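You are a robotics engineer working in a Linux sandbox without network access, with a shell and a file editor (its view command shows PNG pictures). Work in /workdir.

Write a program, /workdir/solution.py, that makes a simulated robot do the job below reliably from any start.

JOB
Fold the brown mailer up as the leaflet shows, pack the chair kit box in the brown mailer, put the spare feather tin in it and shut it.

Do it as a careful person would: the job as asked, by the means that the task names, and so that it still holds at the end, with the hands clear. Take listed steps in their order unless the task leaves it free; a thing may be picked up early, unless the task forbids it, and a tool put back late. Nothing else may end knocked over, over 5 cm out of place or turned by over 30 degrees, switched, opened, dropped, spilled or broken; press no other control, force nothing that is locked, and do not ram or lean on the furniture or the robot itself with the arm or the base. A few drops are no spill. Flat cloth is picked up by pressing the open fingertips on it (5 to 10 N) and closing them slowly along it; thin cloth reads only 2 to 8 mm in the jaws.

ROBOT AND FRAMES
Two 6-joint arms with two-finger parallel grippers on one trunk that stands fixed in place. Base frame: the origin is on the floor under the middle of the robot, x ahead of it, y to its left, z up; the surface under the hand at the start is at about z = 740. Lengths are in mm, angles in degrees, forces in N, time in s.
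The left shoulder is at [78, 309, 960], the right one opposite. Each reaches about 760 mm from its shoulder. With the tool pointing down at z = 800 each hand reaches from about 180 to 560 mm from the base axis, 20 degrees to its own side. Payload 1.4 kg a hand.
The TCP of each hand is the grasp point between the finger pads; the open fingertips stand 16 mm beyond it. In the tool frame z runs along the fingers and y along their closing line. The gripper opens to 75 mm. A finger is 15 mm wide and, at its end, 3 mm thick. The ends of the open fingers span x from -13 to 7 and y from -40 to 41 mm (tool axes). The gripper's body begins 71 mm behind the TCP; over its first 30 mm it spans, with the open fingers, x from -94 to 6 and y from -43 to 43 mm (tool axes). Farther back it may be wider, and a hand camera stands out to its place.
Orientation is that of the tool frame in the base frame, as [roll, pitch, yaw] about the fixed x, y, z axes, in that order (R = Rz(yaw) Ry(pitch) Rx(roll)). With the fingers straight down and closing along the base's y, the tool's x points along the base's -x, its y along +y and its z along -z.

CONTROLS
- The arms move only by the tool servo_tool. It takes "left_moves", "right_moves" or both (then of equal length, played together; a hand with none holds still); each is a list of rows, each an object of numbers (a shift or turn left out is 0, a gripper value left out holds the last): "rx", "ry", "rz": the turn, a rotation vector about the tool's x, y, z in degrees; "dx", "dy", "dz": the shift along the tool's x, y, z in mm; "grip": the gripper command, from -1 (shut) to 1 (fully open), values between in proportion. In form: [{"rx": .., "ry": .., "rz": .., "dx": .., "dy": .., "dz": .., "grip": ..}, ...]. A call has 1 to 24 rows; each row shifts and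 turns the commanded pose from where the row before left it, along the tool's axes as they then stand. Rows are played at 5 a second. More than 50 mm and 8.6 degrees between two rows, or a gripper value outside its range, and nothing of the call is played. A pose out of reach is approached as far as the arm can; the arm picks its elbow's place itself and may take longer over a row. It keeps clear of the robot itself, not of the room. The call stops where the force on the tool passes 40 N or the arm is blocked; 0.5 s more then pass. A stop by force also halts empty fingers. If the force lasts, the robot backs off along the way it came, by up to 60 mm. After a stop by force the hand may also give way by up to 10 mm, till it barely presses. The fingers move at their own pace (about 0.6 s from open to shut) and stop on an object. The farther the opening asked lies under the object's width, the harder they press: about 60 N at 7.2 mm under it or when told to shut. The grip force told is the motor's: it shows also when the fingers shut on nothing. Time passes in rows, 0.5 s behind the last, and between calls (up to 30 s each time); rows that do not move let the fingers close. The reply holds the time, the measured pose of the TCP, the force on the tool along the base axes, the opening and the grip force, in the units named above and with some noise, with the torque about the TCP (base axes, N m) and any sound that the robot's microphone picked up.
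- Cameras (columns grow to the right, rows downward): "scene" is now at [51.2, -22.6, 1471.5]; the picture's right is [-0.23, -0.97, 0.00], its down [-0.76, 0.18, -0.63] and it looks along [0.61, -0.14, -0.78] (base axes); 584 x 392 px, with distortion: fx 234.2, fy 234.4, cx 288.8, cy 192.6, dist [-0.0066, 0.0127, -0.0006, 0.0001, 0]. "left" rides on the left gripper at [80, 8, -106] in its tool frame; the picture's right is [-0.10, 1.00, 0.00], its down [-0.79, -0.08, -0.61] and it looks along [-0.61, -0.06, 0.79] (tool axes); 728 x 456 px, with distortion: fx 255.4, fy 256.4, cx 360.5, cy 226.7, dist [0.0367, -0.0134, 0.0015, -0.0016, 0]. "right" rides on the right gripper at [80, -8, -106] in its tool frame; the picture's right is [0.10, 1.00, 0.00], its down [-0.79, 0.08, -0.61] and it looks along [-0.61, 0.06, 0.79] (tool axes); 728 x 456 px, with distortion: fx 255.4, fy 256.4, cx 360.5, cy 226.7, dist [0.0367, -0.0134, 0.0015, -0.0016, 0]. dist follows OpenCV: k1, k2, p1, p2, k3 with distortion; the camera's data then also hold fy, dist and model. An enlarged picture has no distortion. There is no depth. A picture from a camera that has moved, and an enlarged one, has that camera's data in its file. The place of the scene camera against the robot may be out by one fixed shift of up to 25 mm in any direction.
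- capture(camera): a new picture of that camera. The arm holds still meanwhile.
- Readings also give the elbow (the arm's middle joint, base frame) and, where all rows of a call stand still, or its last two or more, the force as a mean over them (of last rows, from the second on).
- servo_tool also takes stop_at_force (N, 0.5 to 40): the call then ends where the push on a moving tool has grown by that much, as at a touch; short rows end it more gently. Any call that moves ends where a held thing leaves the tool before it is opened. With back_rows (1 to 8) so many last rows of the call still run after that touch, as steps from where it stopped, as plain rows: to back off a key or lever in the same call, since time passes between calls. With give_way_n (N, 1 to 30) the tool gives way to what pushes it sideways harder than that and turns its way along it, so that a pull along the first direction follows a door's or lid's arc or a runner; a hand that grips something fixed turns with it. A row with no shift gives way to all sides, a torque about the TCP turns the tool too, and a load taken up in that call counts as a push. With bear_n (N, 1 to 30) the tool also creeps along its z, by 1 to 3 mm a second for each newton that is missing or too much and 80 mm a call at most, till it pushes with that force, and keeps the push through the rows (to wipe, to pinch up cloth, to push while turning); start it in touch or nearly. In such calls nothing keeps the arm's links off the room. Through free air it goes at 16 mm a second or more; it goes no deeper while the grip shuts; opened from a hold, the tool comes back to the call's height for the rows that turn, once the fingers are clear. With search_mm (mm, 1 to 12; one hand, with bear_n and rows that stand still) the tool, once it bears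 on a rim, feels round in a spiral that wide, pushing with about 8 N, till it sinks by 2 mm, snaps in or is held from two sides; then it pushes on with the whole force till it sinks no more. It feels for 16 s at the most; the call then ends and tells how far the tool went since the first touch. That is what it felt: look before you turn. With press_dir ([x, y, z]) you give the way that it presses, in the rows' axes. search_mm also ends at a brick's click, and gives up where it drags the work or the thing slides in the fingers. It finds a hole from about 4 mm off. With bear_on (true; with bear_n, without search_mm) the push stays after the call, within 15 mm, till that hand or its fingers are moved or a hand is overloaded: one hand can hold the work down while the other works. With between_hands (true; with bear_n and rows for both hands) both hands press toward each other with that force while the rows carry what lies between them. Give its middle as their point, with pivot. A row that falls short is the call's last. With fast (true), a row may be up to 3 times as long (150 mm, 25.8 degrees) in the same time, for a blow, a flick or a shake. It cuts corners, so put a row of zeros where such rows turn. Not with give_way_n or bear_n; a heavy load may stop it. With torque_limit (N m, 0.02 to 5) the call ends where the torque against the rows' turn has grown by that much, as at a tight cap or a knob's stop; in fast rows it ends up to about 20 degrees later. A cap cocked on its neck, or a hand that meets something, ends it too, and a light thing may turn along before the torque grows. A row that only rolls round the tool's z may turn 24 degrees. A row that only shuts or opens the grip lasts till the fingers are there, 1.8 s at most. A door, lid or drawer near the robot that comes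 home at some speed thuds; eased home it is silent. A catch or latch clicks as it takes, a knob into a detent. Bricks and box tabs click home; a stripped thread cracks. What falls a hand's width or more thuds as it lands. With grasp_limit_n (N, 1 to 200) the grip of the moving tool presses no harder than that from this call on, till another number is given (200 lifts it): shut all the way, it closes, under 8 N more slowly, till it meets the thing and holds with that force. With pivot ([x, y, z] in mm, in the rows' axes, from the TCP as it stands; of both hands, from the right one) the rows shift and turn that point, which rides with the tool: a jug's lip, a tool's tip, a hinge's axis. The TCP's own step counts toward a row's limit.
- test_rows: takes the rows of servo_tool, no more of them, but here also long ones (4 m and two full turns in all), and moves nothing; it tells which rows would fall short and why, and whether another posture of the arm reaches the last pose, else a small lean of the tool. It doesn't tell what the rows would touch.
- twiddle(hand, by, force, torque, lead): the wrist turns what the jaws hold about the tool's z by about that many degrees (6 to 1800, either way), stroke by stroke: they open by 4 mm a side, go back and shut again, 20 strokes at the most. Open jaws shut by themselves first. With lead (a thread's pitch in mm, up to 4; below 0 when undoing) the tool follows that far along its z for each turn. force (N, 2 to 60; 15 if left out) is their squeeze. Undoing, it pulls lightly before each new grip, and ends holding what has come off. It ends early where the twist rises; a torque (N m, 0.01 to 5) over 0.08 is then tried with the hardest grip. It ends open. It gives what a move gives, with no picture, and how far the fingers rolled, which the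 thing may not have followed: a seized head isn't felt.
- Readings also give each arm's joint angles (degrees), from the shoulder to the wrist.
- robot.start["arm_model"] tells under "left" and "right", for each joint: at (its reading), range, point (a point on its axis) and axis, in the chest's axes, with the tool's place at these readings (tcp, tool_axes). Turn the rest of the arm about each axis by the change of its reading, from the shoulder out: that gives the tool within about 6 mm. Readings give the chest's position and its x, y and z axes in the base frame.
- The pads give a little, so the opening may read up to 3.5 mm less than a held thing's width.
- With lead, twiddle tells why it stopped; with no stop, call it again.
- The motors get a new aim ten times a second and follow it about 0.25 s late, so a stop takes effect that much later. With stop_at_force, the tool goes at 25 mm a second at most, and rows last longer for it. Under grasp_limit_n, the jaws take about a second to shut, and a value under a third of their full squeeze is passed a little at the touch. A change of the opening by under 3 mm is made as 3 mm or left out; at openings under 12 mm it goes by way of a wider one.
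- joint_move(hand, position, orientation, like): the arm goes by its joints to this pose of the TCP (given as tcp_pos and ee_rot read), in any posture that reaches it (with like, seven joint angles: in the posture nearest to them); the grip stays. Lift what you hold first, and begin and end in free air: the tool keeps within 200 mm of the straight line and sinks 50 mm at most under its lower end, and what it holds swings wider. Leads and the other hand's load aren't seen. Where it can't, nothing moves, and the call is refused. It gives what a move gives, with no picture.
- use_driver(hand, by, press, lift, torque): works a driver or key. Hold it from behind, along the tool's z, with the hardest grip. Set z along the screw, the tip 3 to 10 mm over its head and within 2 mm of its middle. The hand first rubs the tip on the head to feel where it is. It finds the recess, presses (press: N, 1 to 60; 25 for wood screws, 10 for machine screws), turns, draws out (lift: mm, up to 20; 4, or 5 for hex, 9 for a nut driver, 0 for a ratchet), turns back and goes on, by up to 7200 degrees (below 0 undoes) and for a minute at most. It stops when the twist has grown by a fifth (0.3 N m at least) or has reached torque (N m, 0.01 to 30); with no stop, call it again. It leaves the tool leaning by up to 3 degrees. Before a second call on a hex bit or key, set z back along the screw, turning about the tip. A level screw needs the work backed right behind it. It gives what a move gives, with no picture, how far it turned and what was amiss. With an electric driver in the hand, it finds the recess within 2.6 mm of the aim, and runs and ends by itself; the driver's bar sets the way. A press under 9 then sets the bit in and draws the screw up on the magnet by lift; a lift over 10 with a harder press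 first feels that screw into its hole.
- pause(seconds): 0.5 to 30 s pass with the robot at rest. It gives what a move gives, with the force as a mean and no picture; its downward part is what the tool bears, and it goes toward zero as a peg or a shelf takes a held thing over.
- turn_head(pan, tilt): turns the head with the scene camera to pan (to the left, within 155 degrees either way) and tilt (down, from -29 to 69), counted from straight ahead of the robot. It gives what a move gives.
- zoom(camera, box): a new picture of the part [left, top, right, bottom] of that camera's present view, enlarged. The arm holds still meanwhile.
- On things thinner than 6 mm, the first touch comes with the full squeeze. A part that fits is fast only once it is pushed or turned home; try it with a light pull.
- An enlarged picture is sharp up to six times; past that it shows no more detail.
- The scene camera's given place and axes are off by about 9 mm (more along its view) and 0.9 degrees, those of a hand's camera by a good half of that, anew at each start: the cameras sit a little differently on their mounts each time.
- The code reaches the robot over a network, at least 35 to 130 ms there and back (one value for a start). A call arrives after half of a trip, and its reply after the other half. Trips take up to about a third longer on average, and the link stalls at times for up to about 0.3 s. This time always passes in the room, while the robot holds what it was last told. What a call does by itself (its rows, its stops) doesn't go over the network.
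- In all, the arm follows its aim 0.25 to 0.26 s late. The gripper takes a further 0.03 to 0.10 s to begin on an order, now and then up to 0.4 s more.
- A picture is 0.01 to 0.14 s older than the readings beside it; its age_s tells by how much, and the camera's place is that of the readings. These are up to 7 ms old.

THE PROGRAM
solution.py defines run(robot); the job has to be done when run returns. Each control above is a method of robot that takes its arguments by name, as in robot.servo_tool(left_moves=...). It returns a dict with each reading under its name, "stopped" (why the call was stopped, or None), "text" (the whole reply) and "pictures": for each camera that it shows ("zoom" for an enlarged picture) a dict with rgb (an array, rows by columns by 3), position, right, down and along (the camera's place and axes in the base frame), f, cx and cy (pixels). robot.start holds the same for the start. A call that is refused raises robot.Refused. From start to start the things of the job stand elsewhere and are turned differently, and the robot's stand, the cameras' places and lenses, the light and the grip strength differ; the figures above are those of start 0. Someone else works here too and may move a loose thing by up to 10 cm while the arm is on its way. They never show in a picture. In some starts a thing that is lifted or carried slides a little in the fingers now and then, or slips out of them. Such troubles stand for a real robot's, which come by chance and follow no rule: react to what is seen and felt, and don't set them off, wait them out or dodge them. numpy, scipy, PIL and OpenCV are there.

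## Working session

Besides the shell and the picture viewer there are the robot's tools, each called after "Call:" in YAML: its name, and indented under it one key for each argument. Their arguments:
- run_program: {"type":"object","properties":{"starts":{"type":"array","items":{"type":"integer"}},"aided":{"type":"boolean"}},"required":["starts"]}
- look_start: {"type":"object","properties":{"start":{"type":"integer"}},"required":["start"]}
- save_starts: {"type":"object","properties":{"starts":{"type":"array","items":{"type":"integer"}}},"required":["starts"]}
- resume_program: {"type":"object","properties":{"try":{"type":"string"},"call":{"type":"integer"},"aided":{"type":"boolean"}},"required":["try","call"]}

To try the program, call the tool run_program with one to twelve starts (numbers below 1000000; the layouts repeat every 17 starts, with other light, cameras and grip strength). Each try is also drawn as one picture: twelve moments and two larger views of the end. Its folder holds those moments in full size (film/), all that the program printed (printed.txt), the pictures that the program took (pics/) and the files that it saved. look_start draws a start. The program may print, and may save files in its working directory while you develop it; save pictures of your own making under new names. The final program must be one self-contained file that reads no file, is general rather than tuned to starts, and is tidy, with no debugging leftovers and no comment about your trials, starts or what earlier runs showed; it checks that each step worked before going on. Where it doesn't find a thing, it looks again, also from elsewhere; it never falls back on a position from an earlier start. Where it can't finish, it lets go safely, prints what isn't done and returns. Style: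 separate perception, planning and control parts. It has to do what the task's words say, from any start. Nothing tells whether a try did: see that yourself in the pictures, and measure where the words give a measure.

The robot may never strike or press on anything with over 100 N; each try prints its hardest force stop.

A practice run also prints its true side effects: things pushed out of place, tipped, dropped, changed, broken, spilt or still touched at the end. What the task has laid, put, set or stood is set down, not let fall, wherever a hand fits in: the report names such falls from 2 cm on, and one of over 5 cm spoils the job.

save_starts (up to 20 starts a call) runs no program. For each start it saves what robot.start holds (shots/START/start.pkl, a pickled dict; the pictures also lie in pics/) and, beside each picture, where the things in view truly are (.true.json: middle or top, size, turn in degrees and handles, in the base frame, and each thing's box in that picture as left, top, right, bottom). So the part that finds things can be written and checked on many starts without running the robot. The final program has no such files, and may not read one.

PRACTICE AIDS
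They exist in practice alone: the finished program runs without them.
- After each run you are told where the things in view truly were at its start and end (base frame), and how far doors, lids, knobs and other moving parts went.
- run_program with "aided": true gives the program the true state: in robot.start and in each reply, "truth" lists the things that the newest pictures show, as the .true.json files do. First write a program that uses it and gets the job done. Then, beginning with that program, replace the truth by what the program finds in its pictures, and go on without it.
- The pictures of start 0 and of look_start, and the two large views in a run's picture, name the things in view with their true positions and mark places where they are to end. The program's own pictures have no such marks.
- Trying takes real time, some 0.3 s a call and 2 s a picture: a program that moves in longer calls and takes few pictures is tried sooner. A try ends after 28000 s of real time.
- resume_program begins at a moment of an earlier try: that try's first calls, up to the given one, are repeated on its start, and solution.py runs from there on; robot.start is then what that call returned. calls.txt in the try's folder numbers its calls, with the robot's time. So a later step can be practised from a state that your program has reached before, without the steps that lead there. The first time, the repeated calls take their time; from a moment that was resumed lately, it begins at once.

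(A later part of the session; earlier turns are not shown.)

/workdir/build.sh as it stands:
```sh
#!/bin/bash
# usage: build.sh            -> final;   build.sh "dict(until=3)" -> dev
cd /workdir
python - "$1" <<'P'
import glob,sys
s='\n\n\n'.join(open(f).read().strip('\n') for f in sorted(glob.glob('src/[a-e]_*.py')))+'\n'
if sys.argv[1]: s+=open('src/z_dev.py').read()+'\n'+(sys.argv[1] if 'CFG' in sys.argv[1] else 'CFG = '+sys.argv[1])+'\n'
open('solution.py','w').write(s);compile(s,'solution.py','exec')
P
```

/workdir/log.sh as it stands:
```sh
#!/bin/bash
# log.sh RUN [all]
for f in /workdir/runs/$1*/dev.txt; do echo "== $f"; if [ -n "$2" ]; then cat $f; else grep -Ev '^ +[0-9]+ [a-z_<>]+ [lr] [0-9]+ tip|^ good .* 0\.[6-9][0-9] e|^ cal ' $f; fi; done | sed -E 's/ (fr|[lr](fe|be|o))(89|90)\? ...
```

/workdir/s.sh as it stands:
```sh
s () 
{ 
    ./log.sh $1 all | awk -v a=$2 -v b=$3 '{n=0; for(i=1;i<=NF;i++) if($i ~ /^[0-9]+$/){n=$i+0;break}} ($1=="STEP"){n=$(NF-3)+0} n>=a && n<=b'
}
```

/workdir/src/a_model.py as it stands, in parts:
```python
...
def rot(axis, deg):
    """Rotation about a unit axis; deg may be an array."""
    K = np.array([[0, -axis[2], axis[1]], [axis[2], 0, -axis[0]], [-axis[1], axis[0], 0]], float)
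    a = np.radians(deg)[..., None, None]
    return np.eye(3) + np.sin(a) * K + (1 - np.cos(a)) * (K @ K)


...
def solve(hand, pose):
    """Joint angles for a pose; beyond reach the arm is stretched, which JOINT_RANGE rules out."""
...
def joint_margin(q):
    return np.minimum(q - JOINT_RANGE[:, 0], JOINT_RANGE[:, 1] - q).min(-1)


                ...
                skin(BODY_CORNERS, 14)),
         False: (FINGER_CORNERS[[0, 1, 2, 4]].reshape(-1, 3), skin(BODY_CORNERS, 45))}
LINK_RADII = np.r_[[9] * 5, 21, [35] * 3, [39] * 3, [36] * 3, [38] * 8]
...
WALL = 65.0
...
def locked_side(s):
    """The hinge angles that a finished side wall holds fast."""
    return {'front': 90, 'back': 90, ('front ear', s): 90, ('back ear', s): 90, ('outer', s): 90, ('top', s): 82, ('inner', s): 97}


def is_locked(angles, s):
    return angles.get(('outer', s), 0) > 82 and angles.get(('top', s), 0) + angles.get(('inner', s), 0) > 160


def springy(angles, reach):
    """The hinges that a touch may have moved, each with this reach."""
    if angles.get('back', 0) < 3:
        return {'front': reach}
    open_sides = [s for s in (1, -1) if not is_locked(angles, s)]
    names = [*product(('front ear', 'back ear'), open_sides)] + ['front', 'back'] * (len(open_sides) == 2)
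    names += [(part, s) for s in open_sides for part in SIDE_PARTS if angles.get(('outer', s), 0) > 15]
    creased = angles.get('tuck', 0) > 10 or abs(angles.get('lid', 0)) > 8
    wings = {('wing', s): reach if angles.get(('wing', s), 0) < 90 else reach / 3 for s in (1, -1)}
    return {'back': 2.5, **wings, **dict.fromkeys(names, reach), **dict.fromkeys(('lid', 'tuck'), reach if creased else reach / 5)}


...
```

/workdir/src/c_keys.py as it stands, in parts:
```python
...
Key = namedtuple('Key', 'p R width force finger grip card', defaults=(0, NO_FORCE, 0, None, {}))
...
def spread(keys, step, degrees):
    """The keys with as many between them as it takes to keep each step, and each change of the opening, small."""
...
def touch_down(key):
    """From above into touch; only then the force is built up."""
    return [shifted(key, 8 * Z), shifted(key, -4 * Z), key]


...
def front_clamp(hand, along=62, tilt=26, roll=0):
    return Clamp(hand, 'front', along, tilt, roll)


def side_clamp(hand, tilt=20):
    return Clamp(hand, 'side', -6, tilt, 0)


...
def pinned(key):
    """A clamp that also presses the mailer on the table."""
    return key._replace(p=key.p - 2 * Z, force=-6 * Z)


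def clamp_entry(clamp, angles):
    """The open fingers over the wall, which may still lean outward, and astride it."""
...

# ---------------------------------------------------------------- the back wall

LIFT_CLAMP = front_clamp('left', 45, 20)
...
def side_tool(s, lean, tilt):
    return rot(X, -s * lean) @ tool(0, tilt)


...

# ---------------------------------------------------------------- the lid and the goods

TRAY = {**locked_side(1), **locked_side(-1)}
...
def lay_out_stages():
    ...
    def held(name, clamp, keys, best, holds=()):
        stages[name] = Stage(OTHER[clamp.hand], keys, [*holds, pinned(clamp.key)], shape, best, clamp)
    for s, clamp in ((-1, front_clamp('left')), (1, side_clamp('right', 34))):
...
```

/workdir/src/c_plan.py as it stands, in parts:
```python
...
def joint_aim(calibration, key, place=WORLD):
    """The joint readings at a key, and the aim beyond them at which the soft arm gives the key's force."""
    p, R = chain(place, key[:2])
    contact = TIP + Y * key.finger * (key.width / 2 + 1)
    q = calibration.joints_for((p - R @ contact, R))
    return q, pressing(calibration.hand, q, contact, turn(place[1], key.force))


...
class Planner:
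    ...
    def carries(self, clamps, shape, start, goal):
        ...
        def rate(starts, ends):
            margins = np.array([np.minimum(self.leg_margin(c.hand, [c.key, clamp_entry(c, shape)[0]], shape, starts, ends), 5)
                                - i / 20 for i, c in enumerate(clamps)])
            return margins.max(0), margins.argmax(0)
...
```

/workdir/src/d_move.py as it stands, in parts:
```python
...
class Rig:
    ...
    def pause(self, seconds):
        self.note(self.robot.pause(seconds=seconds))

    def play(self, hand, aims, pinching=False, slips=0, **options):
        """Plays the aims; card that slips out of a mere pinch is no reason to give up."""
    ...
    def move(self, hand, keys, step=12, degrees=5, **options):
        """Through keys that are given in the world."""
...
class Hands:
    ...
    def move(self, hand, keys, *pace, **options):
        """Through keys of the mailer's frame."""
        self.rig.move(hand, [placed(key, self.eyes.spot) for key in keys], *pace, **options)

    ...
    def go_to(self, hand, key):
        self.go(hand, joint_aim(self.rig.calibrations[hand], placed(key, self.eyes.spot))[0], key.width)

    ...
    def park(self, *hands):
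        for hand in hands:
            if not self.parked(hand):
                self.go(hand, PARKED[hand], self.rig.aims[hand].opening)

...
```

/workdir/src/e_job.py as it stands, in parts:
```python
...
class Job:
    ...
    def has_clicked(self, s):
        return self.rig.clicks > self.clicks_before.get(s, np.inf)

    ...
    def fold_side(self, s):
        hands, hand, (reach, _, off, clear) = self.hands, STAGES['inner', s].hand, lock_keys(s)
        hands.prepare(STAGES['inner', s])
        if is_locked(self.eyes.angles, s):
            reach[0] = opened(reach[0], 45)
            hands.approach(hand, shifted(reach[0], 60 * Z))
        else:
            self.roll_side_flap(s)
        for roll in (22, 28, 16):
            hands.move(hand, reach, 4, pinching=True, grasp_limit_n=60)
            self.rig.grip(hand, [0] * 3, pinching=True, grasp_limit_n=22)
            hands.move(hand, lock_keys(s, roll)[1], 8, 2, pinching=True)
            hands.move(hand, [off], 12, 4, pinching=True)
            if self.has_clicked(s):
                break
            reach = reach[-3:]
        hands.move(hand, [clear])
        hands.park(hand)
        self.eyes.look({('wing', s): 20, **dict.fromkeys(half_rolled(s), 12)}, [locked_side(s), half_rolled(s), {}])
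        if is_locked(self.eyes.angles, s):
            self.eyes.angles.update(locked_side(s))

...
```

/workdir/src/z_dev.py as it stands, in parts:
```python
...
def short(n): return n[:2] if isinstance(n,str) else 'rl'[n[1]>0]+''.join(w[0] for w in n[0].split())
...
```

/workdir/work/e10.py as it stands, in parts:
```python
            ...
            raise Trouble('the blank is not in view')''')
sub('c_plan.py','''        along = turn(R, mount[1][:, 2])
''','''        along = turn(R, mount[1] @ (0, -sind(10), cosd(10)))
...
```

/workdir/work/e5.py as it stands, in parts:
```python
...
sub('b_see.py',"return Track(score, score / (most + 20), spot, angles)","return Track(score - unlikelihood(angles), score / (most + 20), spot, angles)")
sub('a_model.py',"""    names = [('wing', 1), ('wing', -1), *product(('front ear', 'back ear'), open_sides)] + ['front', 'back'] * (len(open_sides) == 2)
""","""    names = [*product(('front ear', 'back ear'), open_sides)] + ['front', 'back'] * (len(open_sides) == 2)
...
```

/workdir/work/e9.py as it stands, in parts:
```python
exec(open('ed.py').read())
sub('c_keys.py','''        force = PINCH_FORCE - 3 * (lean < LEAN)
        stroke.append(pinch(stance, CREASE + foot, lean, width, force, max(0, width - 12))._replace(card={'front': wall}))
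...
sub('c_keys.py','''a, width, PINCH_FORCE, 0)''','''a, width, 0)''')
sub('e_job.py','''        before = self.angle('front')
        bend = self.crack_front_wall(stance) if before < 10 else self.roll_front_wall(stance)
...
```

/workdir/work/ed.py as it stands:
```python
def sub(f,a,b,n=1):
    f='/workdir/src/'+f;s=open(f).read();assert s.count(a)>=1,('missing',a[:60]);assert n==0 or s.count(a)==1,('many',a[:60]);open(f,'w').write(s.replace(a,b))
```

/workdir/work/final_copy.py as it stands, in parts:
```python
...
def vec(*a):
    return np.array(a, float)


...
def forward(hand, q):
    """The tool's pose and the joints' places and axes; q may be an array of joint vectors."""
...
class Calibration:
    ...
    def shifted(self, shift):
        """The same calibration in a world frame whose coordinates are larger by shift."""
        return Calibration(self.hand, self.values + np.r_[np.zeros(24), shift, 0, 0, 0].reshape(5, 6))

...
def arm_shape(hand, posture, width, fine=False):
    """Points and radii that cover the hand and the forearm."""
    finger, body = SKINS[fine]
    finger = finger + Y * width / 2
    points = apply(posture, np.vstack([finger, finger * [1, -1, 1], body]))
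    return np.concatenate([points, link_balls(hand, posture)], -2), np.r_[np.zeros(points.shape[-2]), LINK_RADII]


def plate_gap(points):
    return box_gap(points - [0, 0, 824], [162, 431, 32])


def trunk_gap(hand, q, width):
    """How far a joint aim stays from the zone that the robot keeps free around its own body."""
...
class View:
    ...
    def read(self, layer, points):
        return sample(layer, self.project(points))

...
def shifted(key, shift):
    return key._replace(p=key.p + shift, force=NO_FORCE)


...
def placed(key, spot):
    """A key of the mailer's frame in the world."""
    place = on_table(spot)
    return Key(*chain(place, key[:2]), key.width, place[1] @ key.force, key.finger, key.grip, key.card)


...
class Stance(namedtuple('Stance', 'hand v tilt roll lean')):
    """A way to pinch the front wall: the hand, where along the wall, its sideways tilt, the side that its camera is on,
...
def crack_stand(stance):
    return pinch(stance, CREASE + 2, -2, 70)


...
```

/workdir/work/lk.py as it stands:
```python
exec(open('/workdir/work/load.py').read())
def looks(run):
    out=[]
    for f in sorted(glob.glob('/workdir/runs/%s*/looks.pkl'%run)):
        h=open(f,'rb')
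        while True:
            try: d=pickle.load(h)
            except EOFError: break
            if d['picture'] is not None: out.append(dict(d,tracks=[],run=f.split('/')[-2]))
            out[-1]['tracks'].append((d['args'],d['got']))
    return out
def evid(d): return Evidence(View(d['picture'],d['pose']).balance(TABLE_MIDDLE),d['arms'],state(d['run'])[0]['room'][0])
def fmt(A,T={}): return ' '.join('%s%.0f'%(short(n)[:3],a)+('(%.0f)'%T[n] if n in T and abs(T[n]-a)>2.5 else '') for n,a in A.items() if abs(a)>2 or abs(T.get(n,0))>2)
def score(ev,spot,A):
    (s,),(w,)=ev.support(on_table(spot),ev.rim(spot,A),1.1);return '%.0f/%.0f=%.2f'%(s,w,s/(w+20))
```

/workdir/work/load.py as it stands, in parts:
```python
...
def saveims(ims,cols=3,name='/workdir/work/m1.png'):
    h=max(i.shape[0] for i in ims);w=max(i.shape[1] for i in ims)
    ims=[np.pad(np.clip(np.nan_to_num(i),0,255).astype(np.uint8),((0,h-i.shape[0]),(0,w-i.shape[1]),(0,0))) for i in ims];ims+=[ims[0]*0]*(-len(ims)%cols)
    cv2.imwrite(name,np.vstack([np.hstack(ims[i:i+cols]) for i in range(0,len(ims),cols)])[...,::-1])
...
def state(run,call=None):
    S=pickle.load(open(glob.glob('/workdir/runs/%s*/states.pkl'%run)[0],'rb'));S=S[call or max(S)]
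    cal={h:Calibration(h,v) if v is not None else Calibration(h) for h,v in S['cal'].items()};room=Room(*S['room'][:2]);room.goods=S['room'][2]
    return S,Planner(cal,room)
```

```bash
cd /workdir; cat src/b_zeyes.py; sed -n '/^class Evidence/,$p' src/b_see.py | head -190
```

```text
class Eyes:
    """Takes the pictures and keeps what they tell about the room, the goods and the mailer.

    The world frame is set by the blank as the scene camera first sees it; the hands are calibrated against it.
    """

    def __init__(self, robot, rig):
        self.robot, self.rig = robot, rig
        self.mounts = {hand: chain(inverse(rig.pose(hand)), camera_pose(robot.start['pictures'][hand])) for hand in SIDE}
        self.fix, self.wide, self.room = WORLD, None, None
        self.spot, self.angles, self.packed = None, {}, {}

    def scene_view(self, reply):
        picture, = reply['pictures'].values()
        return View(picture, chain(self.fix, camera_pose(picture))).balance(TABLE_MIDDLE)

    def overview(self):
        self.wide = self.scene_view(self.robot.capture(camera='scene'))
        return self.wide

    def close_up(self, points):
        pixels, size = self.wide.project(points.reshape(-1, 3)), vec(*self.wide.light.shape[::-1])
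        half = size / 2 * np.clip((np.ptp(pixels, axis=0) / size).max() + 0.05, 0.3, 1)
        middle = np.clip((pixels.min(0) + pixels.max(0)) / 2, half, size - half)
        return self.scene_view(self.robot.zoom(camera='scene', box=np.r_[middle - half, middle + half].tolist()))

    def hand_view(self, hand):
        """A hand camera's picture, and the joint readings that go with it."""
        picture = self.robot.capture(camera=hand)['pictures'][hand]
        q = solve(hand, chain(camera_pose(picture), inverse(self.mounts[hand])))
        return View(picture, self.rig.calibrations[hand].camera(q, self.mounts[hand])), q

    def survey(self, pan, tilt):
        """Finds the blank, corrects the scene camera's pose by it, and finds the rest of the room."""
        self.robot.turn_head(pan=pan, tilt=tilt)
        self.fix = WORLD
        spot, fit = spot_blank(self.overview())
        if fit < 0.3:
            raise Trouble('the blank was not found')
        view = self.close_up(apply(on_table(spot), card_points({})))
        seen = camera_from_blank(view, spot)[0]
        yaw = rvec(view.pose[1] @ seen[1].T)[2]
        gauge = (view.pose[0] - rot(Z, yaw) @ seen[0]) * [1, 1, 0], rot(Z, yaw)
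        self.spot = vec(*chain(gauge, on_table(spot))[0][:2], spot[2] + yaw)
        self.fix = chain(chain(gauge, seen), inverse(view.pose))
        self.wide.pose = chain(self.fix, self.wide.pose)
        leaflet, fit = spot_leaflet(self.wide)
        if fit < 1.2:
            raise Trouble('the leaflet was not found')
        self.room = Room(spot_table(self.wide, self.spot, leaflet), leaflet)
        if self.look_at_goods(SIZES):
            raise Trouble('the kit box or the tin was not found')

    def shift_world(self, shift):
        room, move = self.room, (shift, np.eye(3))
        self.fix, self.wide.pose, self.spot = chain(move, self.fix), chain(move, self.wide.pose), self.spot + shift
        room.table, room.leaflet = room.table + shift[:2], room.leaflet + shift
        room.goods = {name: spot + shift for name, spot in room.goods.items()}

    def sighting(self, hand):
        """Where the flat blank shows a hand's camera to be."""
        view, q = self.hand_view(hand)
        found, fit = spot_blank(view.balance(TABLE_MIDDLE), self.spot)
        if fit < 0.16:
            raise Trouble('the blank is not in view')
        view.pose = chain(chain(on_table(self.spot), inverse(on_table(found))), view.pose)
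        return Sighting(q, self.mounts[hand], *camera_from_blank(view, self.spot))

    def look(self, loose=None, guesses=({},), reach=12, spring=0, hidden=False):
        """Follows the mailer and its hinges, beginning with each guess at what has changed.

        Loose tells how far single hinges may be off, spring how far all that a touch can move; a mailer that is
        mostly hidden by an arm need not fit the picture as well.
        """
        def slack(shape):
            usual = {name: degrees for name, degrees in springy(shape, spring or 8).items() if spring or name in ('back', 'lid')}
            return {**usual, **(loose or {})}
        evidence = partial(Evidence, hiding=self.rig.in_sight(), table_corner=self.room.table)
        shapes = [{**self.angles, **guess} for guess in guesses]
        for search in (None, (110, 20), (280, 60)):
            spot = track_mailer(evidence(self.overview()), self.spot, shapes[0], {}, search).spot if search else self.spot
            picture = evidence(self.close_up(apply(on_table(spot), np.vstack([card_points(shape) for shape in shapes]))))
            best = max((track_mailer(picture, spot, shape, slack(shape), (reach, 2 + reach / 6)) for shape in shapes), key=lambda track: track.score)
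            if best.fit > (0.18 if hidden and not search else 0.3):
                self.spot, self.angles = best.spot, best.angles
                return
        raise Trouble('the mailer does not look as expected')

    def in_mailer(self, spot):
        return (spot - self.spot) @ rot(Z, self.spot[2])

    def look_at_goods(self, names):
        """Finds these goods, on the table or in the mailer; gives the names of those that are not to be seen."""
        room, missing = self.room, []
        area = room.table + [0, 400], room.table + TABLE_SIZE
        view = self.close_up(mesh(*zip(*area), [TABLE_Z]))

        def misleading(name, points):
            """The leaflet, and for the tin also the kit box's label."""
            x, y, _ = np.moveaxis(apply(inverse(on_table(room.leaflet)), points), -1, 0)
            ruled_out = (x > 0) & (y > -220 - 0.3 * x)
            if name == 'tin' and 'kit' not in missing:
                middle, yaw = self.good_place('kit')
                ruled_out |= box_gap(((points - middle) @ rot(Z, yaw))[..., :2], KIT_SIZE[:2] / 2) < -3
            return ruled_out
        for name in sorted(names):
            spot, fit = spot_good(view, name, area, ignore=partial(misleading, name))
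            u, v, _ = self.in_mailer(spot)
            if fit < 0.5:
                missing.append(name)
            elif is_locked(self.angles, 1) and abs(u) < 45 and abs(v) < 90:
                self.packed[name] = self.in_mailer(spot_good(view, name, (spot[:2] - 5, spot[:2] + 5), CARD)[0])
                del room.goods[name]
            else:
                room.goods[name] = spot
        return missing

    def good_place(self, name):
        """The middle of a good's underside and the good's turn, in the world."""
        if name in self.packed:
            return apply(on_table(self.spot), vec(*self.packed[name][:2], CARD))[0], self.spot[2] + self.packed[name][2]
        return on_table(self.room.goods[name])[0], self.room.goods[name][2]

    def good_near(self, view, name, point, reach):
        """The spot of a good whose underside should be at that point, or None."""
        spot, fit = spot_good(view, name, (point[:2] - reach, point[:2] + reach), point[2] - TABLE_Z)
        return spot if fit > 0.3 else None
class Evidence:
    """What one picture says for or against a guess at the mailer's place and hinge angles."""

    def __init__(self, view, hiding, table_corner):
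        height, width = view.light.shape
        self.view, self.clear = view, np.ones((height, width), np.float32)
        for points, radii in hiding:
            depths = (points - view.pose[0]) @ view.pose[1][:, 2]
            for pixel, depth, radius in zip(view.project(points), depths, radii):
                if depth > 45:
                    cv2.circle(self.clear, (int(pixel[0]), int(pixel[1])), int((radius + 9) * view.picture['f'] / depth), 0, -1)
        self.table = np.clip(1.5 - 3 * view.brown, 0, 1) * np.clip(view.light * 5 - 1.5, 0, 1)
        self.card = np.clip(3 * view.brown - 1, 0, 1)
        # The floor is as brown as the card, so only brown that lies over the table counts against an outline.
        top = view.project(mesh(*zip(table_corner + 10, table_corner + TABLE_SIZE - 10), [TABLE_Z])[[0, 1, 3, 2]])
        self.stray_card = self.card * cv2.fillPoly(np.zeros((height, width), np.uint8), [top.astype(np.int32)], 1)
        layers = cv2.GaussianBlur(np.dstack([np.log(view.light), 0.3 * view.brown]), (0, 0), 0.8)
        dy, dx = np.gradient(layers, axis=(0, 1))
        pixels, ridges = np.float32(np.mgrid[:height, :width][::-1].transpose(1, 2, 0)), []
        for angle in np.arange(DIRECTIONS) * 180 / DIRECTIONS:
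            c, s = np.float32(cosd(angle)), np.float32(sind(angle))
            across, along = norm(dx * c + dy * s), norm(dy * c - dx * s)
            beside = [cv2.remap(across, pixels + np.float32([k * c, k * s]), None, cv2.INTER_LINEAR) for k in (-1, 1)]
            ridges.append((across >= np.maximum(*beside)) * (along < 0.5 * across) * across ** 2 / (across ** 2 + 0.025 ** 2))
        self.ridges = {blur: np.array([np.minimum(cv2.GaussianBlur(r, (0, 0), blur) * 2.5 * blur, 1) for r in ridges])
                       for blur in (2.5, 1.1)}

    def rim(self, spot, angles):
        """The rim samples in the mailer's frame for a batch of guesses, and how each should look."""
        panel, local, outward, crease = CARD_SAMPLES
        count = max([np.size(a) for a in angles.values()] + [1])
        poses = panel_poses({name: np.broadcast_to(angles.get(name, 0), count) for name in PANELS})
        p = np.stack([np.broadcast_to(pose[0], (count, 3)) for pose in poses.values()], 1).astype(np.float32)
        R = np.stack([np.broadcast_to(pose[1], (count, 3, 3)) for pose in poses.values()], 1).astype(np.float32)
        eye = apply(inverse(on_table(spot)), self.view.pose[0][None])[0].astype(np.float32)
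        points, out = p[:, panel] + turn(R[:, panel], np.float32(local)), turn(R[:, panel], np.float32(outward))
        face = R[..., 2][:, panel] * np.float32(np.sign(local[:, 2:] - CARD / 2))
        face_seen, cut_seen = ((eye - points) * face).sum(-1) > 0, ((eye - points) * out).sum(-1) > 0
        bend = np.stack([np.broadcast_to(np.abs(angles.get(name, 0)), count) for name in PANELS], 1)[:, crease]
        weight = (face_seen | cut_seen) * np.where(crease < 0, 1, np.clip(bend / 40 - 0.4, 0, 1))
        own_eye = turn(tr(R), eye - p)[:, :, None]
        ray = (points[:, None] - p[:, :, None]) @ R - own_eye
        t = (CARD / 2 - own_eye[..., 2]) / (ray[..., 2] + 1e-6)
        miss = beside_outline(own_eye[..., :2] + t[..., None] * ray[..., :2])
        other = np.arange(len(PANELS))[:, None] != panel
        weight = weight * ~(other & (miss < 0.5) & (t > 0) & (t < 1)).any(1)
        backed = (other & (miss < 3.5) & (t > 0)).any(1) | (crease >= 0) & face_seen
        rim = face_seen != cut_seen
        return points, np.cross(face, out), np.where(face_seen[..., None], out, face), weight, rim, backed

    def support(self, place, samples, blur):
        """How well the picture bears out these samples with the mailer at that pose, and the most that it could."""
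        points, tangent, away, weight, rim, backed = samples
        pixels, along, outward = (self.view.project(apply(place, points + d)) for d in (0, tangent, away))
        along = along - pixels
        length = norm(along) + 1e-6
        across = np.stack([-along[..., 1], along[..., 0]], -1) / length[..., None]
        across = across * np.sign(((outward - pixels) * across).sum(-1))[..., None]
        direction = np.round(np.arctan2(across[..., 1], across[..., 0]) * DIRECTIONS / np.pi).astype(int) % DIRECTIONS
        ridges, height = self.ridges[blur], len(self.clear)
        edge = sample(ridges.reshape(-1, ridges.shape[2]), pixels + direction[..., None] * [0, height])
        inside, outside = (pixels + k * (blur + 1.4) * across for k in (-1, 1))
        table_out = sample(self.table, outside)
        score = np.where(rim, 1, 0.4) * (edge - 0.3) - sample(self.table, inside) \
            + np.where(rim & ~backed, table_out * sample(self.card, inside) - 0.6 * sample(self.stray_card, outside), -0.5 * table_out * ~rim)
        weight = weight * sample(self.clear, pixels) * np.minimum(length / np.median(length), 1)
        return np.nansum(score * weight, -1), np.nansum((np.where(rim, 0.7, 0.28) + (rim & ~backed)) * weight, -1)


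Track = namedtuple('Track', 'score fit spot angles')


def track_mailer(picture, spot, angles, loose, slack):
    """Refines the mailer's spot (within slack: mm, degrees) and the loose hinges (name: degrees either way)."""
    first_spot, first, angles = spot, dict(angles), dict(angles)

    def slide(reach, step, blur):
        spots = spot + mesh(*(np.arange(-np.ceil(r / s), np.ceil(r / s) + 1) * s for r, s in zip(reach, step)))
        samples = picture.rim(spot, angles)
        keep = np.flatnonzero(samples[3][0] > 0)[::min(1 + len(spots) // 700, 6)]
        samples = [a[0, keep] for a in samples]
        score = np.concatenate([picture.support(on_table(part), samples, blur)[0] for part in np.array_split(spots, 1 + len(spots) // 500)])
        return spots[np.argmax(score - (((spots - first_spot) / [slack[0], slack[0], slack[1]]) ** 2).sum(1))]

    def unlikelihood(guess):
        return 3 * sum(((guess.get(name, 0) - first.get(name, 0)) / loose[name]) ** 2 for name in loose)

    def swing(mix, offsets, blur):
        guesses = {name: angles.get(name, 0) + mix.get(name, 0) * offsets for name in PANELS}
        score = picture.support(on_table(spot), picture.rim(spot, guesses), blur)[0] - unlikelihood(guesses)
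        best = np.argmax(np.where(np.minimum(guesses['front'], guesses['back']) < -3, -np.inf, score))
        angles.update({name: guesses[name][best] for name in mix})

    mixes = [{name: 1} for name in PANELS if name in loose]
    mixes += [{parent: 1, child: ratio} for parent, child, ratio in (('back', 'lid', -1.4), ('back', 'lid', -1), ('lid', 'tuck', -1))
              if parent in loose and child in loose]
    coarse = np.clip(slack[0] / 12, 3, 11)
    spot = slide((slack[0], slack[0], slack[1]), (coarse, coarse, coarse / 2), 2.5)
    for blur, share in ((2.5, 1), (2.5, 0.5), (1.1, 0.8), (1.1, 0)):
        for mix in mixes:
            name = next(iter(mix))
            step = {'back': 0.4, 'lid': 0.5}.get(name, 1) * blur * len(mix)
            n = max(4, int(loose[name] * share / step))
            swing(mix, np.arange(-n, n + 1) * step, blur)
        spot = slide(vec(2, 2, 1) * (blur - 0.3), vec(1, 1, 0.4) * (blur - 0.3), blur)
    (score,), (most,) = picture.support(on_table(spot), picture.rim(spot, angles), 1.1)
    return Track(score - unlikelihood(angles), score / (most + 20), spot, angles)
```

```bash
cd /workdir; . s.sh;  s 122_start114 63 71 | cut -c1-200; s 122_start111 161 205 | grep -v "good\|park" | cut -c1-170
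```

```text
 look 63 0.70:264 [332 -245 -1] e[0.8 0 -0 ] 
STEP 2 fold the front wall up call 63 t=86.0 real 87 
 64 approach r 9 tip [0 -1 32] lead [-0 1 1] 0.4 F [5 2 -2] w 75.0
 look 65 0.70:183 [324 -241 -1] e[0.8 -0.8 -0 ] 
 66 place_blank r 24 tip [20 -57 60] lead [2 -3 3] 0.6 F [3 -0 -2] w 75.0
 look 67 0.66:206 [331 -279 0] e[1.2 -0.6 -0.7] 
 stance 67 right 60 -10 0 43
 68 approach r 12 tip [-86 60 42] lead [1 -0 1] 0.7 F [2 0 0] w 69.9
 look 69 0.53:97 [330 -279 0] e[0.4 -0.6 -0.7] 
 >> 70 right hand out of reach, approached as far as the arm can: row 9 (row 9: the arm would meet the robot's body; short by 7.0 mm and 2.0 degrees)
 70 crack_front_wall r 9 tip [-87 62 3] lead [-0 0 0] 0.0 F [-1 0 14] w 69.9
TROUBLE 70 the right hand fell short ['crack_front_wall', 'move', 'move', 'play', 'play']
 71 back_off r 10 tip [-104 66 62] lead [13 7 14] 4.3 F [1 0 -2] w 75.0
 look 161 0.67:270/0.69:268 [387 -188 -6] e[0 -0.9 0.4] fr75
STEP 3 fold the back wall up call 161 t=350.3 real 368 
 take 161 ('left', 'front', 45, 20, 0)
 anchor 162 left [0 0.1 0 ] None
 163 approach l 23 tip [-65 44 89] lead [1 1 -2] 0.3 F [-8 8 -0] w 65.9
 look 164 0.60:111 [387 -188 -6] e[0 -0.9 0.4] fr75
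 165 take l 21 tip [-52 44 35] lead [0 1 -3] 0.7 F [0 -2 0] w 2.6
 166 take l 8 tip [-52 43 34] lead [0 2 -2] 0.3 F [1 -3 1] w 2.6
 167 take l 5 tip [-52 44 32] lead [-10 16 -30] 4.2 F [-7 9 8] w 2.6
 look 168 0.65:157 [386 -189 -6] e[-0.4 -0.7 0.7] 
 carry 168 [342 -140 0]
 169 carry l 10 tip [-102 84 33] lead [-11 15 -24] 4.1 F [2 -2 8] w 2.6
 look 170 0.66:159 [343 -139 -1] e[0.1 -0.8 0.3] 
 171 approach r 12 tip [204 -157 47] lead [-1 -5 -1] 0.4 F [-8 6 5] w 23.4
 172 lever_under_lid l 8 tip [-63 58 95] lead [1 -4 5] 0.9 F [3 -1 -0] w 2.6
 173 lever_under_lid r 11 tip [258 -51 17] lead [-0 2 -1] 0.4 F [5 -3 -2] w 0.0
 174 lever_under_lid l 4 tip [-45 30 47] lead [-10 14 -12] 4.0 F [-4 6 2] w 2.9
 175 let_go l 21 tip [-66 45 83] lead [1 -0 4] 0.5 F [0 1 -4] w 65.9
 look 176 0.60:109 [352 -149 0] e[0.1 -1.7 0.2] fr74
 177 press_on l 2 tip [-15 19 113] lead [2 0 -4] 0.2 F [-6 8 0] w 49.9
 178 press_on l 2 tip [-12 19 55] lead [0 1 -6] 0.3 F [5 -7 -1] w 49.9
 179 press_on l 14 tip [-14 22 2] lead [-36 60 -80] 13.7 F [-2 2 24] w 49.9
 180 lever_under_lid r 21 tip [70 -47 166] lead [-0 -1 3] 0.6 F [3 -1 -1] w 0.0
 182 lever_under_lid r 12 tip [241 -48 72] lead [0 0 -0] 0.4 F [-8 2 4] w 0.0
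 183 lift_off l 11 tip [-13 22 85] lead [1 -2 4] 0.6 F [5 -8 -0] w 49.9
 look 184 0.34:85/0.49:122 [352 -149 0] e[0.1 -1.7 0.2] fr75
TROUBLE 184 the finger missed the lid ['lever_under_lid']
 185 back_off l 10 tip [-11 40 151] lead [0 2 5] 0.6 F [-6 6 -4] w 72.0
 186 back_off r 10 tip [218 -96 100] lead [0 -2 6] 0.6 F [-2 2 -1] w 0.0
 look 187 0.56:161/0.56:161/0.55:153/0.42:126/0.41:121 [352 -149 0] e[0.1 -1.7 0.2] fr74 li3(-0) rw-2(1)
 look 190 0.48:193/0.62:248/0.62:240/0.38:130/0.37:126 [352 -149 0] e[0.1 -1.7 0.2] fr74 tu-2?
STEP 3 fold the back wall up call 191 t=439.7 real 482 
 take 191 ('left', 'front', 45, 20, 0)
 192 approach l 21 tip [-68 43 84] lead [4 2 3] 0.3 F [3 -4 -0] w 67.8
 look 193 0.63:125 [352 -149 0] e[0.1 -1.7 0.2] fr74 tu-2?
 194 take l 21 tip [-52 43 34] lead [0 2 -2] 0.3 F [-2 2 -0] w 2.6
 195 take l 8 tip [-50 42 34] lead [-1 3 -2] 0.6 F [-1 2 -0] w 2.6
 196 take l 5 tip [-51 43 33] lead [-9 18 -25] 4.3 F [1 -1 8] w 2.6
 look 197 0.66:152 [353 -150 1] e[-0.1 -2.3 0.7] tu-2?
 198 approach r 12 tip [203 -162 47] lead [0 0 -1] 0.4 F [-0 1 1] w 0.0
 199 lever_under_lid l 8 tip [-62 58 95] lead [1 -3 5] 1.2 F [4 -5 -1] w 2.6
 200 lever_under_lid r 11 tip [257 -48 17] lead [0 -1 -1] 0.6 F [-9 1 4] w 0.0
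 201 lever_under_lid l 4 tip [-54 46 36] lead [-1 0 -1] 1.1 F [-5 7 1] w 2.6
 202 let_go l 21 tip [-65 48 82] lead [0 -1 5] 0.4 F [-0 0 -2] w 67.8
 look 203 0.48:100 [359 -143 4] e[0.9 -2.5 0.3] fr70(75) ba9(2) li1 tu-2(0)
 204 press_on l 2 tip [-12 20 110] lead [-0 -1 -1] 0.3 F [-4 6 -1] w 50.2
 205 press_on l 2 tip [-9 19 49] lead [-3 1 -0] 0.4 F [-1 3 1] w 50.2
```

```bash
cd /workdir/work; ls ../runs/122_start111/pics | grep -E "^(17|18|20)[0-9]" | grep png | paste -sd' '; cat > t.py <<'E'
exec(open('lk.py').read())
from PIL import Image
f=lambda n:np.array(Image.open(glob.glob('/workdir/runs/122_start111/pics/%s_*.png'%n)[0]).convert('RGB'))
L=[d for d in looks('122_start111') if d['n'] in (170,176,184,203)]
saveims([d['picture']['rgb'] for d in L],2)
for d in L: print(d['n'],{short(k):round(v,1) for k,v in d['ta'].items() if abs(v)>.5})
S,P=state('122_start114',76)
st=Stance('right',60,-10,0,43);spot=vec(330,-279,0)
for key in (shifted(crack_stand(st),8*Z),shifted(crack_stand(st),-4*Z),crack_stand(st)):
    q,aim=joint_aim(P.calibrations['right'],placed(key,spot))
    f=forward('right',aim);pts,r=arm_shape('right',f,key.width,True);pts=pts[:-8];r=np.maximum(r[:-8]-6,0)
    g=plate_gap(pts)-r;i=g.argmin()
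    column = np.hypot(np.hypot(pts[..., 0] - 35, np.abs(pts[..., 1]) - 300), np.maximum(np.abs(pts[..., 2] - 921) - 71, 0)) - 80-r;j=column.argmin()
    print(aim,f.p,trunk_gap('right',aim,key.width),'plate',g[i],pts[i],i-len(pts),'col',column[j],pts[j],j-len(pts))
E
timeout 200 python t.py
```

```text
170_zoom.png 173_zoom.png 178_zoom.png 180_zoom.png 185_zoom.png 187_zoom.png 203_zoom.png 205_zoom.png
170 {'front': 89.9}
176 {'front': 74.9, 'rw': 1.4, 'rbe': 1.3, 'lw': 1.2, 'lbe': 0.9}
184 {'front': 74.8, 'rw': 1.3, 'lbe': 0.9, 'rfe': -0.6, 'rbe': 1.3}
203 {'front': 74.8, 'rw': 1.1, 'lid': 2.1, 'rbe': 1.2, 'back': 2.3, 'rfe': -0.6, 'lbe': 0.9}
[ 42.8  19.8 140.9  23.6 100.  -53. ] [ 252.3 -208.8  768. ] 17.22118306291634 plate 17.217350225090627 [ 179.2 -112.9  812. ] -503 col 99.79456220776501 [ 189.2 -209.7  830.3] -501
[ 42.8  22.6 141.3  20.4 100.  -52.9] [ 252.2 -208.6  755.9] 18.425795055414707 plate 17.061687554492295 [ 179.1 -112.7  799.9] -503 col 101.47602207436131 [ 189.1 -209.5  818.1] -501
[ 42.8  24.9 142.8  20.5  95.1 -53.2] [ 227.8 -212.8  742.7] 7.995622277608334 plate -1.6092680729165636 [ 160.4 -117.4  795.9] -503 col 85.81063572853174 [ 171.7 -214.5  811.3] -501
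```

View /workdir/work/m1.png

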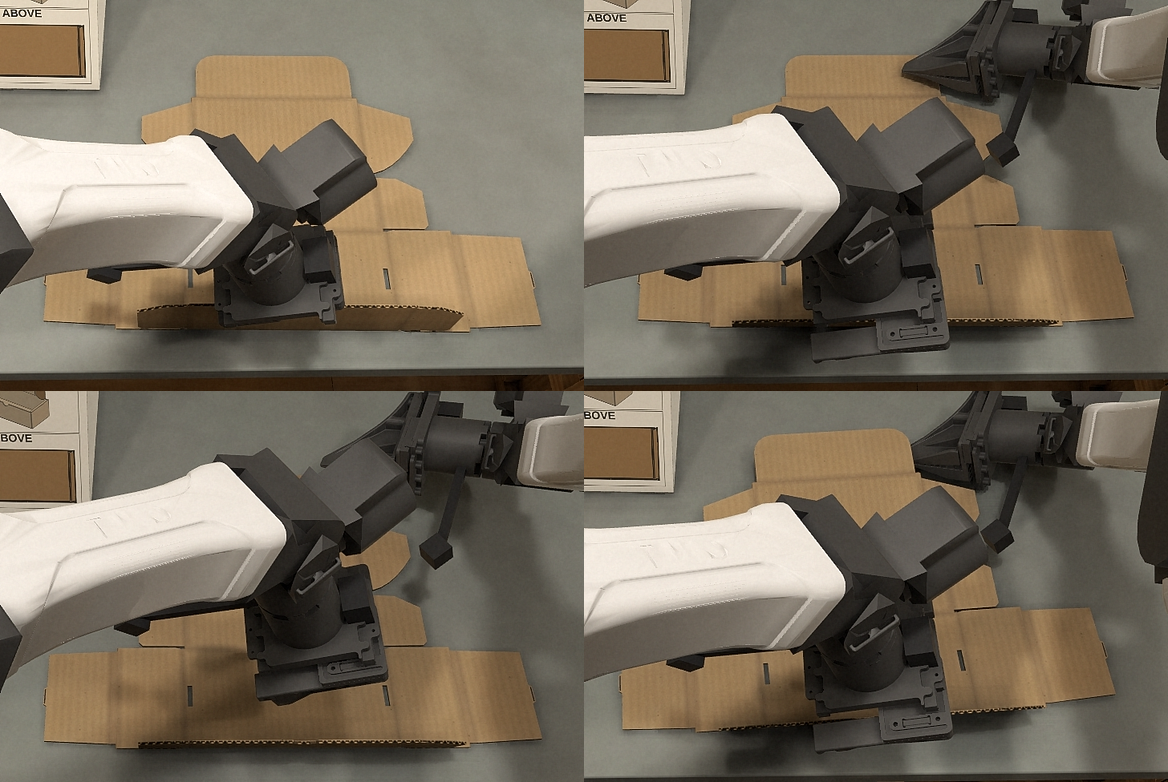

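```bash
cd /workdir/work; cat > t.py <<'E'
exec(open('ed.py').read())
sub('a_model.py','FINGER_CORNERS[[0, 1, 2, 4]]','FINGER_CORNERS[[0, 1, 2, 4, 5]]')
sub('b_zeyes.py','''                self.spot, self.angles = best.spot, best.angles
                return''','''                self.spot, self.angles = best.spot, best.angles
                for s in (1, -1):
                    self.angles.update(locked_side(s) if is_locked(best.angles, s) else {})
                return''')
sub('e_job.py','''        if is_locked(self.eyes.angles, s):
            self.eyes.angles.update(locked_side(s))

''','\n')
sub('c_keys.py','''# ---------------------------------------------------------------- the back wall
''','''def clamp_approach(clamp, angles):
    """What the open hand needs room for on its way down to the wall."""
    return spread(list(clamp_entry(clamp, angles)), 35, 90)[:-1]


# ---------------------------------------------------------------- the back wall
''')
sub('c_plan.py','[c.key, clamp_entry(c, shape)[0]]','[c.key, *clamp_approach(c, shape)]')
sub('c_keys.py','''[*holds, pinned(clamp.key)], shape''','''[*holds, clamp_approach(clamp, shape)[-1], pinned(clamp.key)], shape''')
E
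python t.py; grep -n "^$" -c ../src/e_job.py; sed -n '/def fold_side/,/def fold_tuck/p' ../src/e_job.py; cat > t.py <<'E'
exec(open('lk.py').read());exec(open('lay.py').read())
r=np.random.default_rng(0);n=20000
R=rot(Z,r.uniform(-180,180,n))@rot(Y,180-r.uniform(0,50,n))@rot(Z,r.uniform(-180,180,n));p=r.uniform([170,-450,745],[340,100,850],(n,3))
q=solve('right',(p,R));q=q[joint_margin(q)>0]
for w in (0,40,75):
    g=trunk_gap('right',q,w);k=(g>0)&(g<25);pts,rr=arm_shape('right',forward('right',q[k]),w,True);f=(plate_gap(pts[:,:-8])-np.maximum(rr[:-8]-6,0)).min(-1)-4
    d=g[k]-f;print(w,k.sum(),np.percentile(d,[50,90,99,100]))
    for i in np.argsort(-d)[:3]:
        j=(plate_gap(pts[i,:-8])-np.maximum(rr[:-8]-6,0)).argmin();P=forward('right',q[k][i]);print('  ',d[i].round(1),(pts[i,j]-P.p)@P.R)
print([k.p for k in clamp_approach(side_clamp('right',34),TRAY)],[k.p for k in clamp_approach(front_clamp('left'),{'front':75})])
E
timeout 300 python t.py
```

```text
35
    def fold_side(self, s):
        hands, hand, (reach, _, off, clear) = self.hands, STAGES['inner', s].hand, lock_keys(s)
        hands.prepare(STAGES['inner', s])
        if is_locked(self.eyes.angles, s):
            reach[0] = opened(reach[0], 45)
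            hands.approach(hand, shifted(reach[0], 60 * Z))
        else:
            self.roll_side_flap(s)
        for roll in (22, 28, 16):
            hands.move(hand, reach, 4, pinching=True, grasp_limit_n=60)
            self.rig.grip(hand, [0] * 3, pinching=True, grasp_limit_n=22)
            hands.move(hand, lock_keys(s, roll)[1], 8, 2, pinching=True)
            hands.move(hand, [off], 12, 4, pinching=True)
            if self.has_clicked(s):
                break
            reach = reach[-3:]
        hands.move(hand, [clear])
        hands.park(hand)
        self.eyes.look({('wing', s): 20, **dict.fromkeys(half_rolled(s), 12)}, [locked_side(s), half_rolled(s), {}])

    # ------------------------------------------------------------ the goods and the lid

    def fold_tuck(self):
0 2479 [ 0.   1.5  6.5 14.9]
   14.9 [-56.5 -43.  -92. ]
   13.9 [-68.2 -22.  -49. ]
   11.1 [-14.6 -18.4 -41.4]
40 2420 [ 0.   1.5  6.6 14.9]
   14.9 [-56.5 -43.  -92. ]
   10.5 [-66.  39. -43.]
   10.2 [-66.  39. -43.]
75 2387 [ 0.   1.4  8.8 18.9]
   18.9 [-31.1 -62.5 -65. ]
   17.8 [-68.2 -62.5 -65. ]
   17.1 [-55.9 -62.5 -65. ]
[array([ -42.3, -100. ,   85.9]), array([ -24.2, -100. ,   58.9])] [array([-63.9,  62. ,  87. ]), array([-63.9,  62. ,  59.5])]
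```

```bash
cd /workdir/work; cat > t.py <<'E'
exec(open('ed.py').read())
sub('b_zeyes.py','''                self.spot, self.angles = best.spot, best.angles
                for s in (1, -1):
                    self.angles.update(locked_side(s) if is_locked(best.angles, s) else {})
                return''','''                self.spot, self.angles = best.spot, settled(best.angles)
                return''')
sub('a_model.py','''def springy(angles, reach):''','''def settled(angles):
    """Hinge angles as seen, put right where a finished side wall leaves them no play."""
    fast = {name: angle for s in (1, -1) if is_locked(angles, s) for name, angle in locked_side(s).items() if name != 'back'}
    return {**angles, **fast}


def springy(angles, reach):''')
sub('c_keys.py','''# ---------------------------------------------------------------- the lid and the goods
''','''def seat_key(s):
    """The fingertips on top of a locked wall, to press its tab all the way into the slot."""
    return Key(vec(-6, s * 98, WALL + 5), side_tool(s, 0, 26), 0, -SEAT * Z)


SEAT = 14
# ---------------------------------------------------------------- the lid and the goods
''')
sub('e_job.py','''        hands.move(hand, [clear])
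        hands.park(hand)''','''        hands.move(hand, [clear])
        if self.has_clicked(s):
            hands.move(hand, [shifted(seat_key(s), 18 * Z)] * 2 + touch_down(seat_key(s)), 5)
            self.rig.pause(3)
            hands.move(hand, [shifted(seat_key(s), 3 * Z), shifted(seat_key(s), 30 * Z)])
        hands.park(hand)''')
E
python t.py; cd ..; ./build.sh "dict(until=7,fails=0,resume=('122_start109',161))"
```

```text
(no output)
```

Call:
resume_program:
  try: "122_start109"
  call: 161
  aided: true

```text
start 109: the program ran to its end; ended at 435 s after 29 calls; force stops 0; side effects: mailer front is still touched; picture: runs/123_start109/film.png
truly, at the start (base frame, mm): brown mailer middle [408.0, -96.0, 741.0], turned -89.0 degrees; chair kit box middle [422.0, 315.0, 751.0], turned 169.0 degrees; brown mailer inside top [412.0, -96.0, 743.0], turned -89.0 degrees; spare feather tin middle [489.0, 209.0, 749.0], turned 166.0 degrees; brown mailer right inner wall middle [410.0, -303.0, 741.0], turned to -0.0 degrees (shut 90.0, open 0.0); brown mailer right wall top middle [410.0, -268.0, 741.0], turned to -0.0 degrees (shut 90.0, open 0.0); brown mailer right outer wall middle [410.0, -232.0, 741.0], turned to -0.0 degrees (shut 90.0, open 0.0); brown mailer right front ear middle [327.0, -219.0, 741.0], turned to -0.0 degrees (shut 90.0, open 0.0); brown mailer right back ear middle [492.0, -218.0, 741.0], turned to 0.0 degrees (shut 90.0, open 0.0); brown mailer right lid wing middle [576.0, -210.0, 741.0], turned to 0.0 degrees (shut 90.0, open 0.0); brown mailer front wall middle [325.0, -97.0, 741.0], turned to 0.0 degrees (shut 90.0, open 0.0)
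truly, at the end (base frame, mm): brown mailer middle [368.0, -122.0, 742.0], turned -91.0 degrees; chair kit box middle [422.0, 315.0, 751.0], turned 169.0 degrees; spare feather tin middle [489.0, 209.0, 749.0], turned 166.0 degrees; brown mailer left front ear middle [318.0, 1.0, 773.0], turned to 0.2 degrees (shut 90.0, open 0.0); brown mailer front wall middle [316.0, -122.0, 774.0], turned to 90.0 degrees (shut 90.0, open 0.0); brown mailer left outer wall middle [369.0, 14.0, 742.0], turned to 0.5 degrees (shut 90.0, open 0.0); brown mailer back wall middle [420.0, -123.0, 774.0], turned to 89.8 degrees (shut 90.0, open 0.0); brown mailer left wall top middle [370.0, 50.0, 742.0], turned to 0.8 degrees (shut 90.0, open 0.0); brown mailer left back ear middle [432.0, -4.0, 773.0], turned to -31.6 degrees (shut 90.0, open 0.0); brown mailer left lid wing middle [421.0, -7.0, 856.0], turned to 0.6 degrees (shut 90.0, open 0.0); brown mailer lid middle [420.0, -123.0, 856.0], turned to 0.0 degrees (shut 90.0, open 0.0); brown mailer left inner wall middle [370.0, 85.0, 743.0], turned to 0.2 degrees (shut 90.0, open 0.0); brown mailer right inner wall middle [367.0, -219.0, 776.0], turned to 98.3 degrees (shut 90.0, open 0.0); brown mailer right wall top middle [367.0, -222.0, 807.0], turned to 81.0 degrees (shut 90.0, open 0.0); brown mailer right outer wall middle [367.0, -226.0, 774.0], turned to 89.6 degrees (shut 90.0, open 0.0); brown mailer tuck flap middle [419.0, -123.0, 935.0], turned to 0.7 degrees (shut 90.0, open 0.0)
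truly, parts that move: brown mailer right inner wall turns from 90 (shut) to 0 (open) degrees: -0 at the start, -0.1 to 110.3 on the way, 98.3 at the end; brown mailer right wall top turns from 90 (shut) to 0 (open) degrees: -0 at the start, -0.1 to 98.6 on the way, 81 at the end; brown mailer right outer wall turns from 90 (shut) to 0 (open) degrees: -0 at the start, -0 to 90.4 on the way, 89.6 at the end; brown mailer right front ear turns from 90 (shut) to 0 (open) degrees: -0 at the start, -0.1 to 150.9 on the way, 89.5 at the end; brown mailer right back ear turns from 90 (shut) to 0 (open) degrees: 0 at the start, -67.4 to 153.1 on the way, 89.5 at the end; brown mailer right lid wing turns from 90 (shut) to 0 (open) degrees: 0 at the start, 0 to 3.2 on the way, 0.6 at the end; brown mailer front wall turns from 90 (shut) to 0 (open) degrees: 0 at the start, 0 to 131.5 on the way, 90 at the end; brown mailer left back ear turns from 90 (shut) to 0 (open) degrees: 0 at the start, -67.4 to 0.7 on the way, -31.6 at the end
6 GAVE UP until
```

```bash
cd /workdir; . s.sh;  s 123_start109 176 200 | cut -c1-170
```

```text
 176 fold_side r 14 tip [4 -101 18] lead [-2 0 -3] 0.4 F [-2 2 4] w 8.4
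 177 fold_side r 3 tip [3 -100 18] lead [-1 -0 -3] 0.4 F [-1 -1 4] w 8.7
 178 fold_side r 13 tip [4 -105 14] lead [-1 -6 -0] 5.2 F [-1 -4 4] w 22.9
 179 fold_side r 4 tip [-4 -97 30] lead [1 -1 0] 2.6 F [-0 2 -5] w 39.7
 180 fold_side r 11 tip [1 -100 15] lead [1 -0 0] 1.7 F [5 4 -4] w 8.7
 181 fold_side r 3 tip [1 -100 14] lead [1 -0 1] 1.7 F [0 2 -0] w 9.0
 >> 182 heard: click
 182 fold_side r 16 tip [4 -106 14] lead [-1 -8 -1] 9.6 F [1 -1 1] w 24.9
 183 fold_side r 5 tip [-3 -96 31] lead [-0 -2 -1] 8.4 F [2 2 -4] w 39.7
 184 fold_side r 4 tip [-11 -105 90] lead [0 7 0] 8.6 F [4 2 -2] w 39.7
 185 fold_side r 16 tip [-6 -101 69] lead [-43 -11 -29] 14.4 F [-1 -2 16] w 0.0
 187 fold_side r 7 tip [-7 -106 99] lead [1 8 1] 8.4 F [-0 -1 -4] w 0.0
 anchor 188 right [-0.4 -0.1 0.2] None
 189 park r 9 tip [-145 -393 242] lead [1 2 0] 0.3 F [-2 3 -2] w 0.0
 look 190 0.52:118/0.04:8/0.05:13 [368 -127 -1] e[0.4 -0 1.3] ba88 li3(0) tu2? lbe-32 lw6(1) rw6?
END 190 435.2 real 348 [368 -127 -1] e[0.4 -0 1.3] ba88 li3(0) tu2? lbe-32 lw6(1) rw6?
```

```bash
cd /workdir/work; cat > t.py <<'E'
exec(open('ed.py').read())
sub('e_job.py','''            hands.move(hand, [shifted(seat_key(s), 18 * Z)] * 2 + touch_down(seat_key(s)), 5)
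            self.rig.pause(3)
''','''            hands.go_to(hand, shifted(seat_key(s), 25 * Z))
            hands.move(hand, touch_down(seat_key(s)), 5)
            self.rig.pause(3)
            for f in (14, 20, 26):
                hands.move(hand, [seat_key(s)._replace(force=-f * Z)], 5)
                self.rig.pause(2)
                self.robot_truth(f)
''')
sub('c_keys.py','vec(-6, s * 98, WALL + 5), side_tool(s, 0, 26), 0, -SEAT * Z','vec(-6, s * 96.5, WALL + 5), side_tool(s, 0, 26), 0, -8 * Z')
E
python t.py; cd ..; ./build.sh "Job.robot_truth=lambda s,f:(s.eyes.overview(),say('seat',f,{short(k):v for k,v in truth_angles().items() if short(k) in('rt','ri','ro')}))
CFG=dict(until=7,fails=0,resume=('122_start109',161))"
```

```text
(no output)
```

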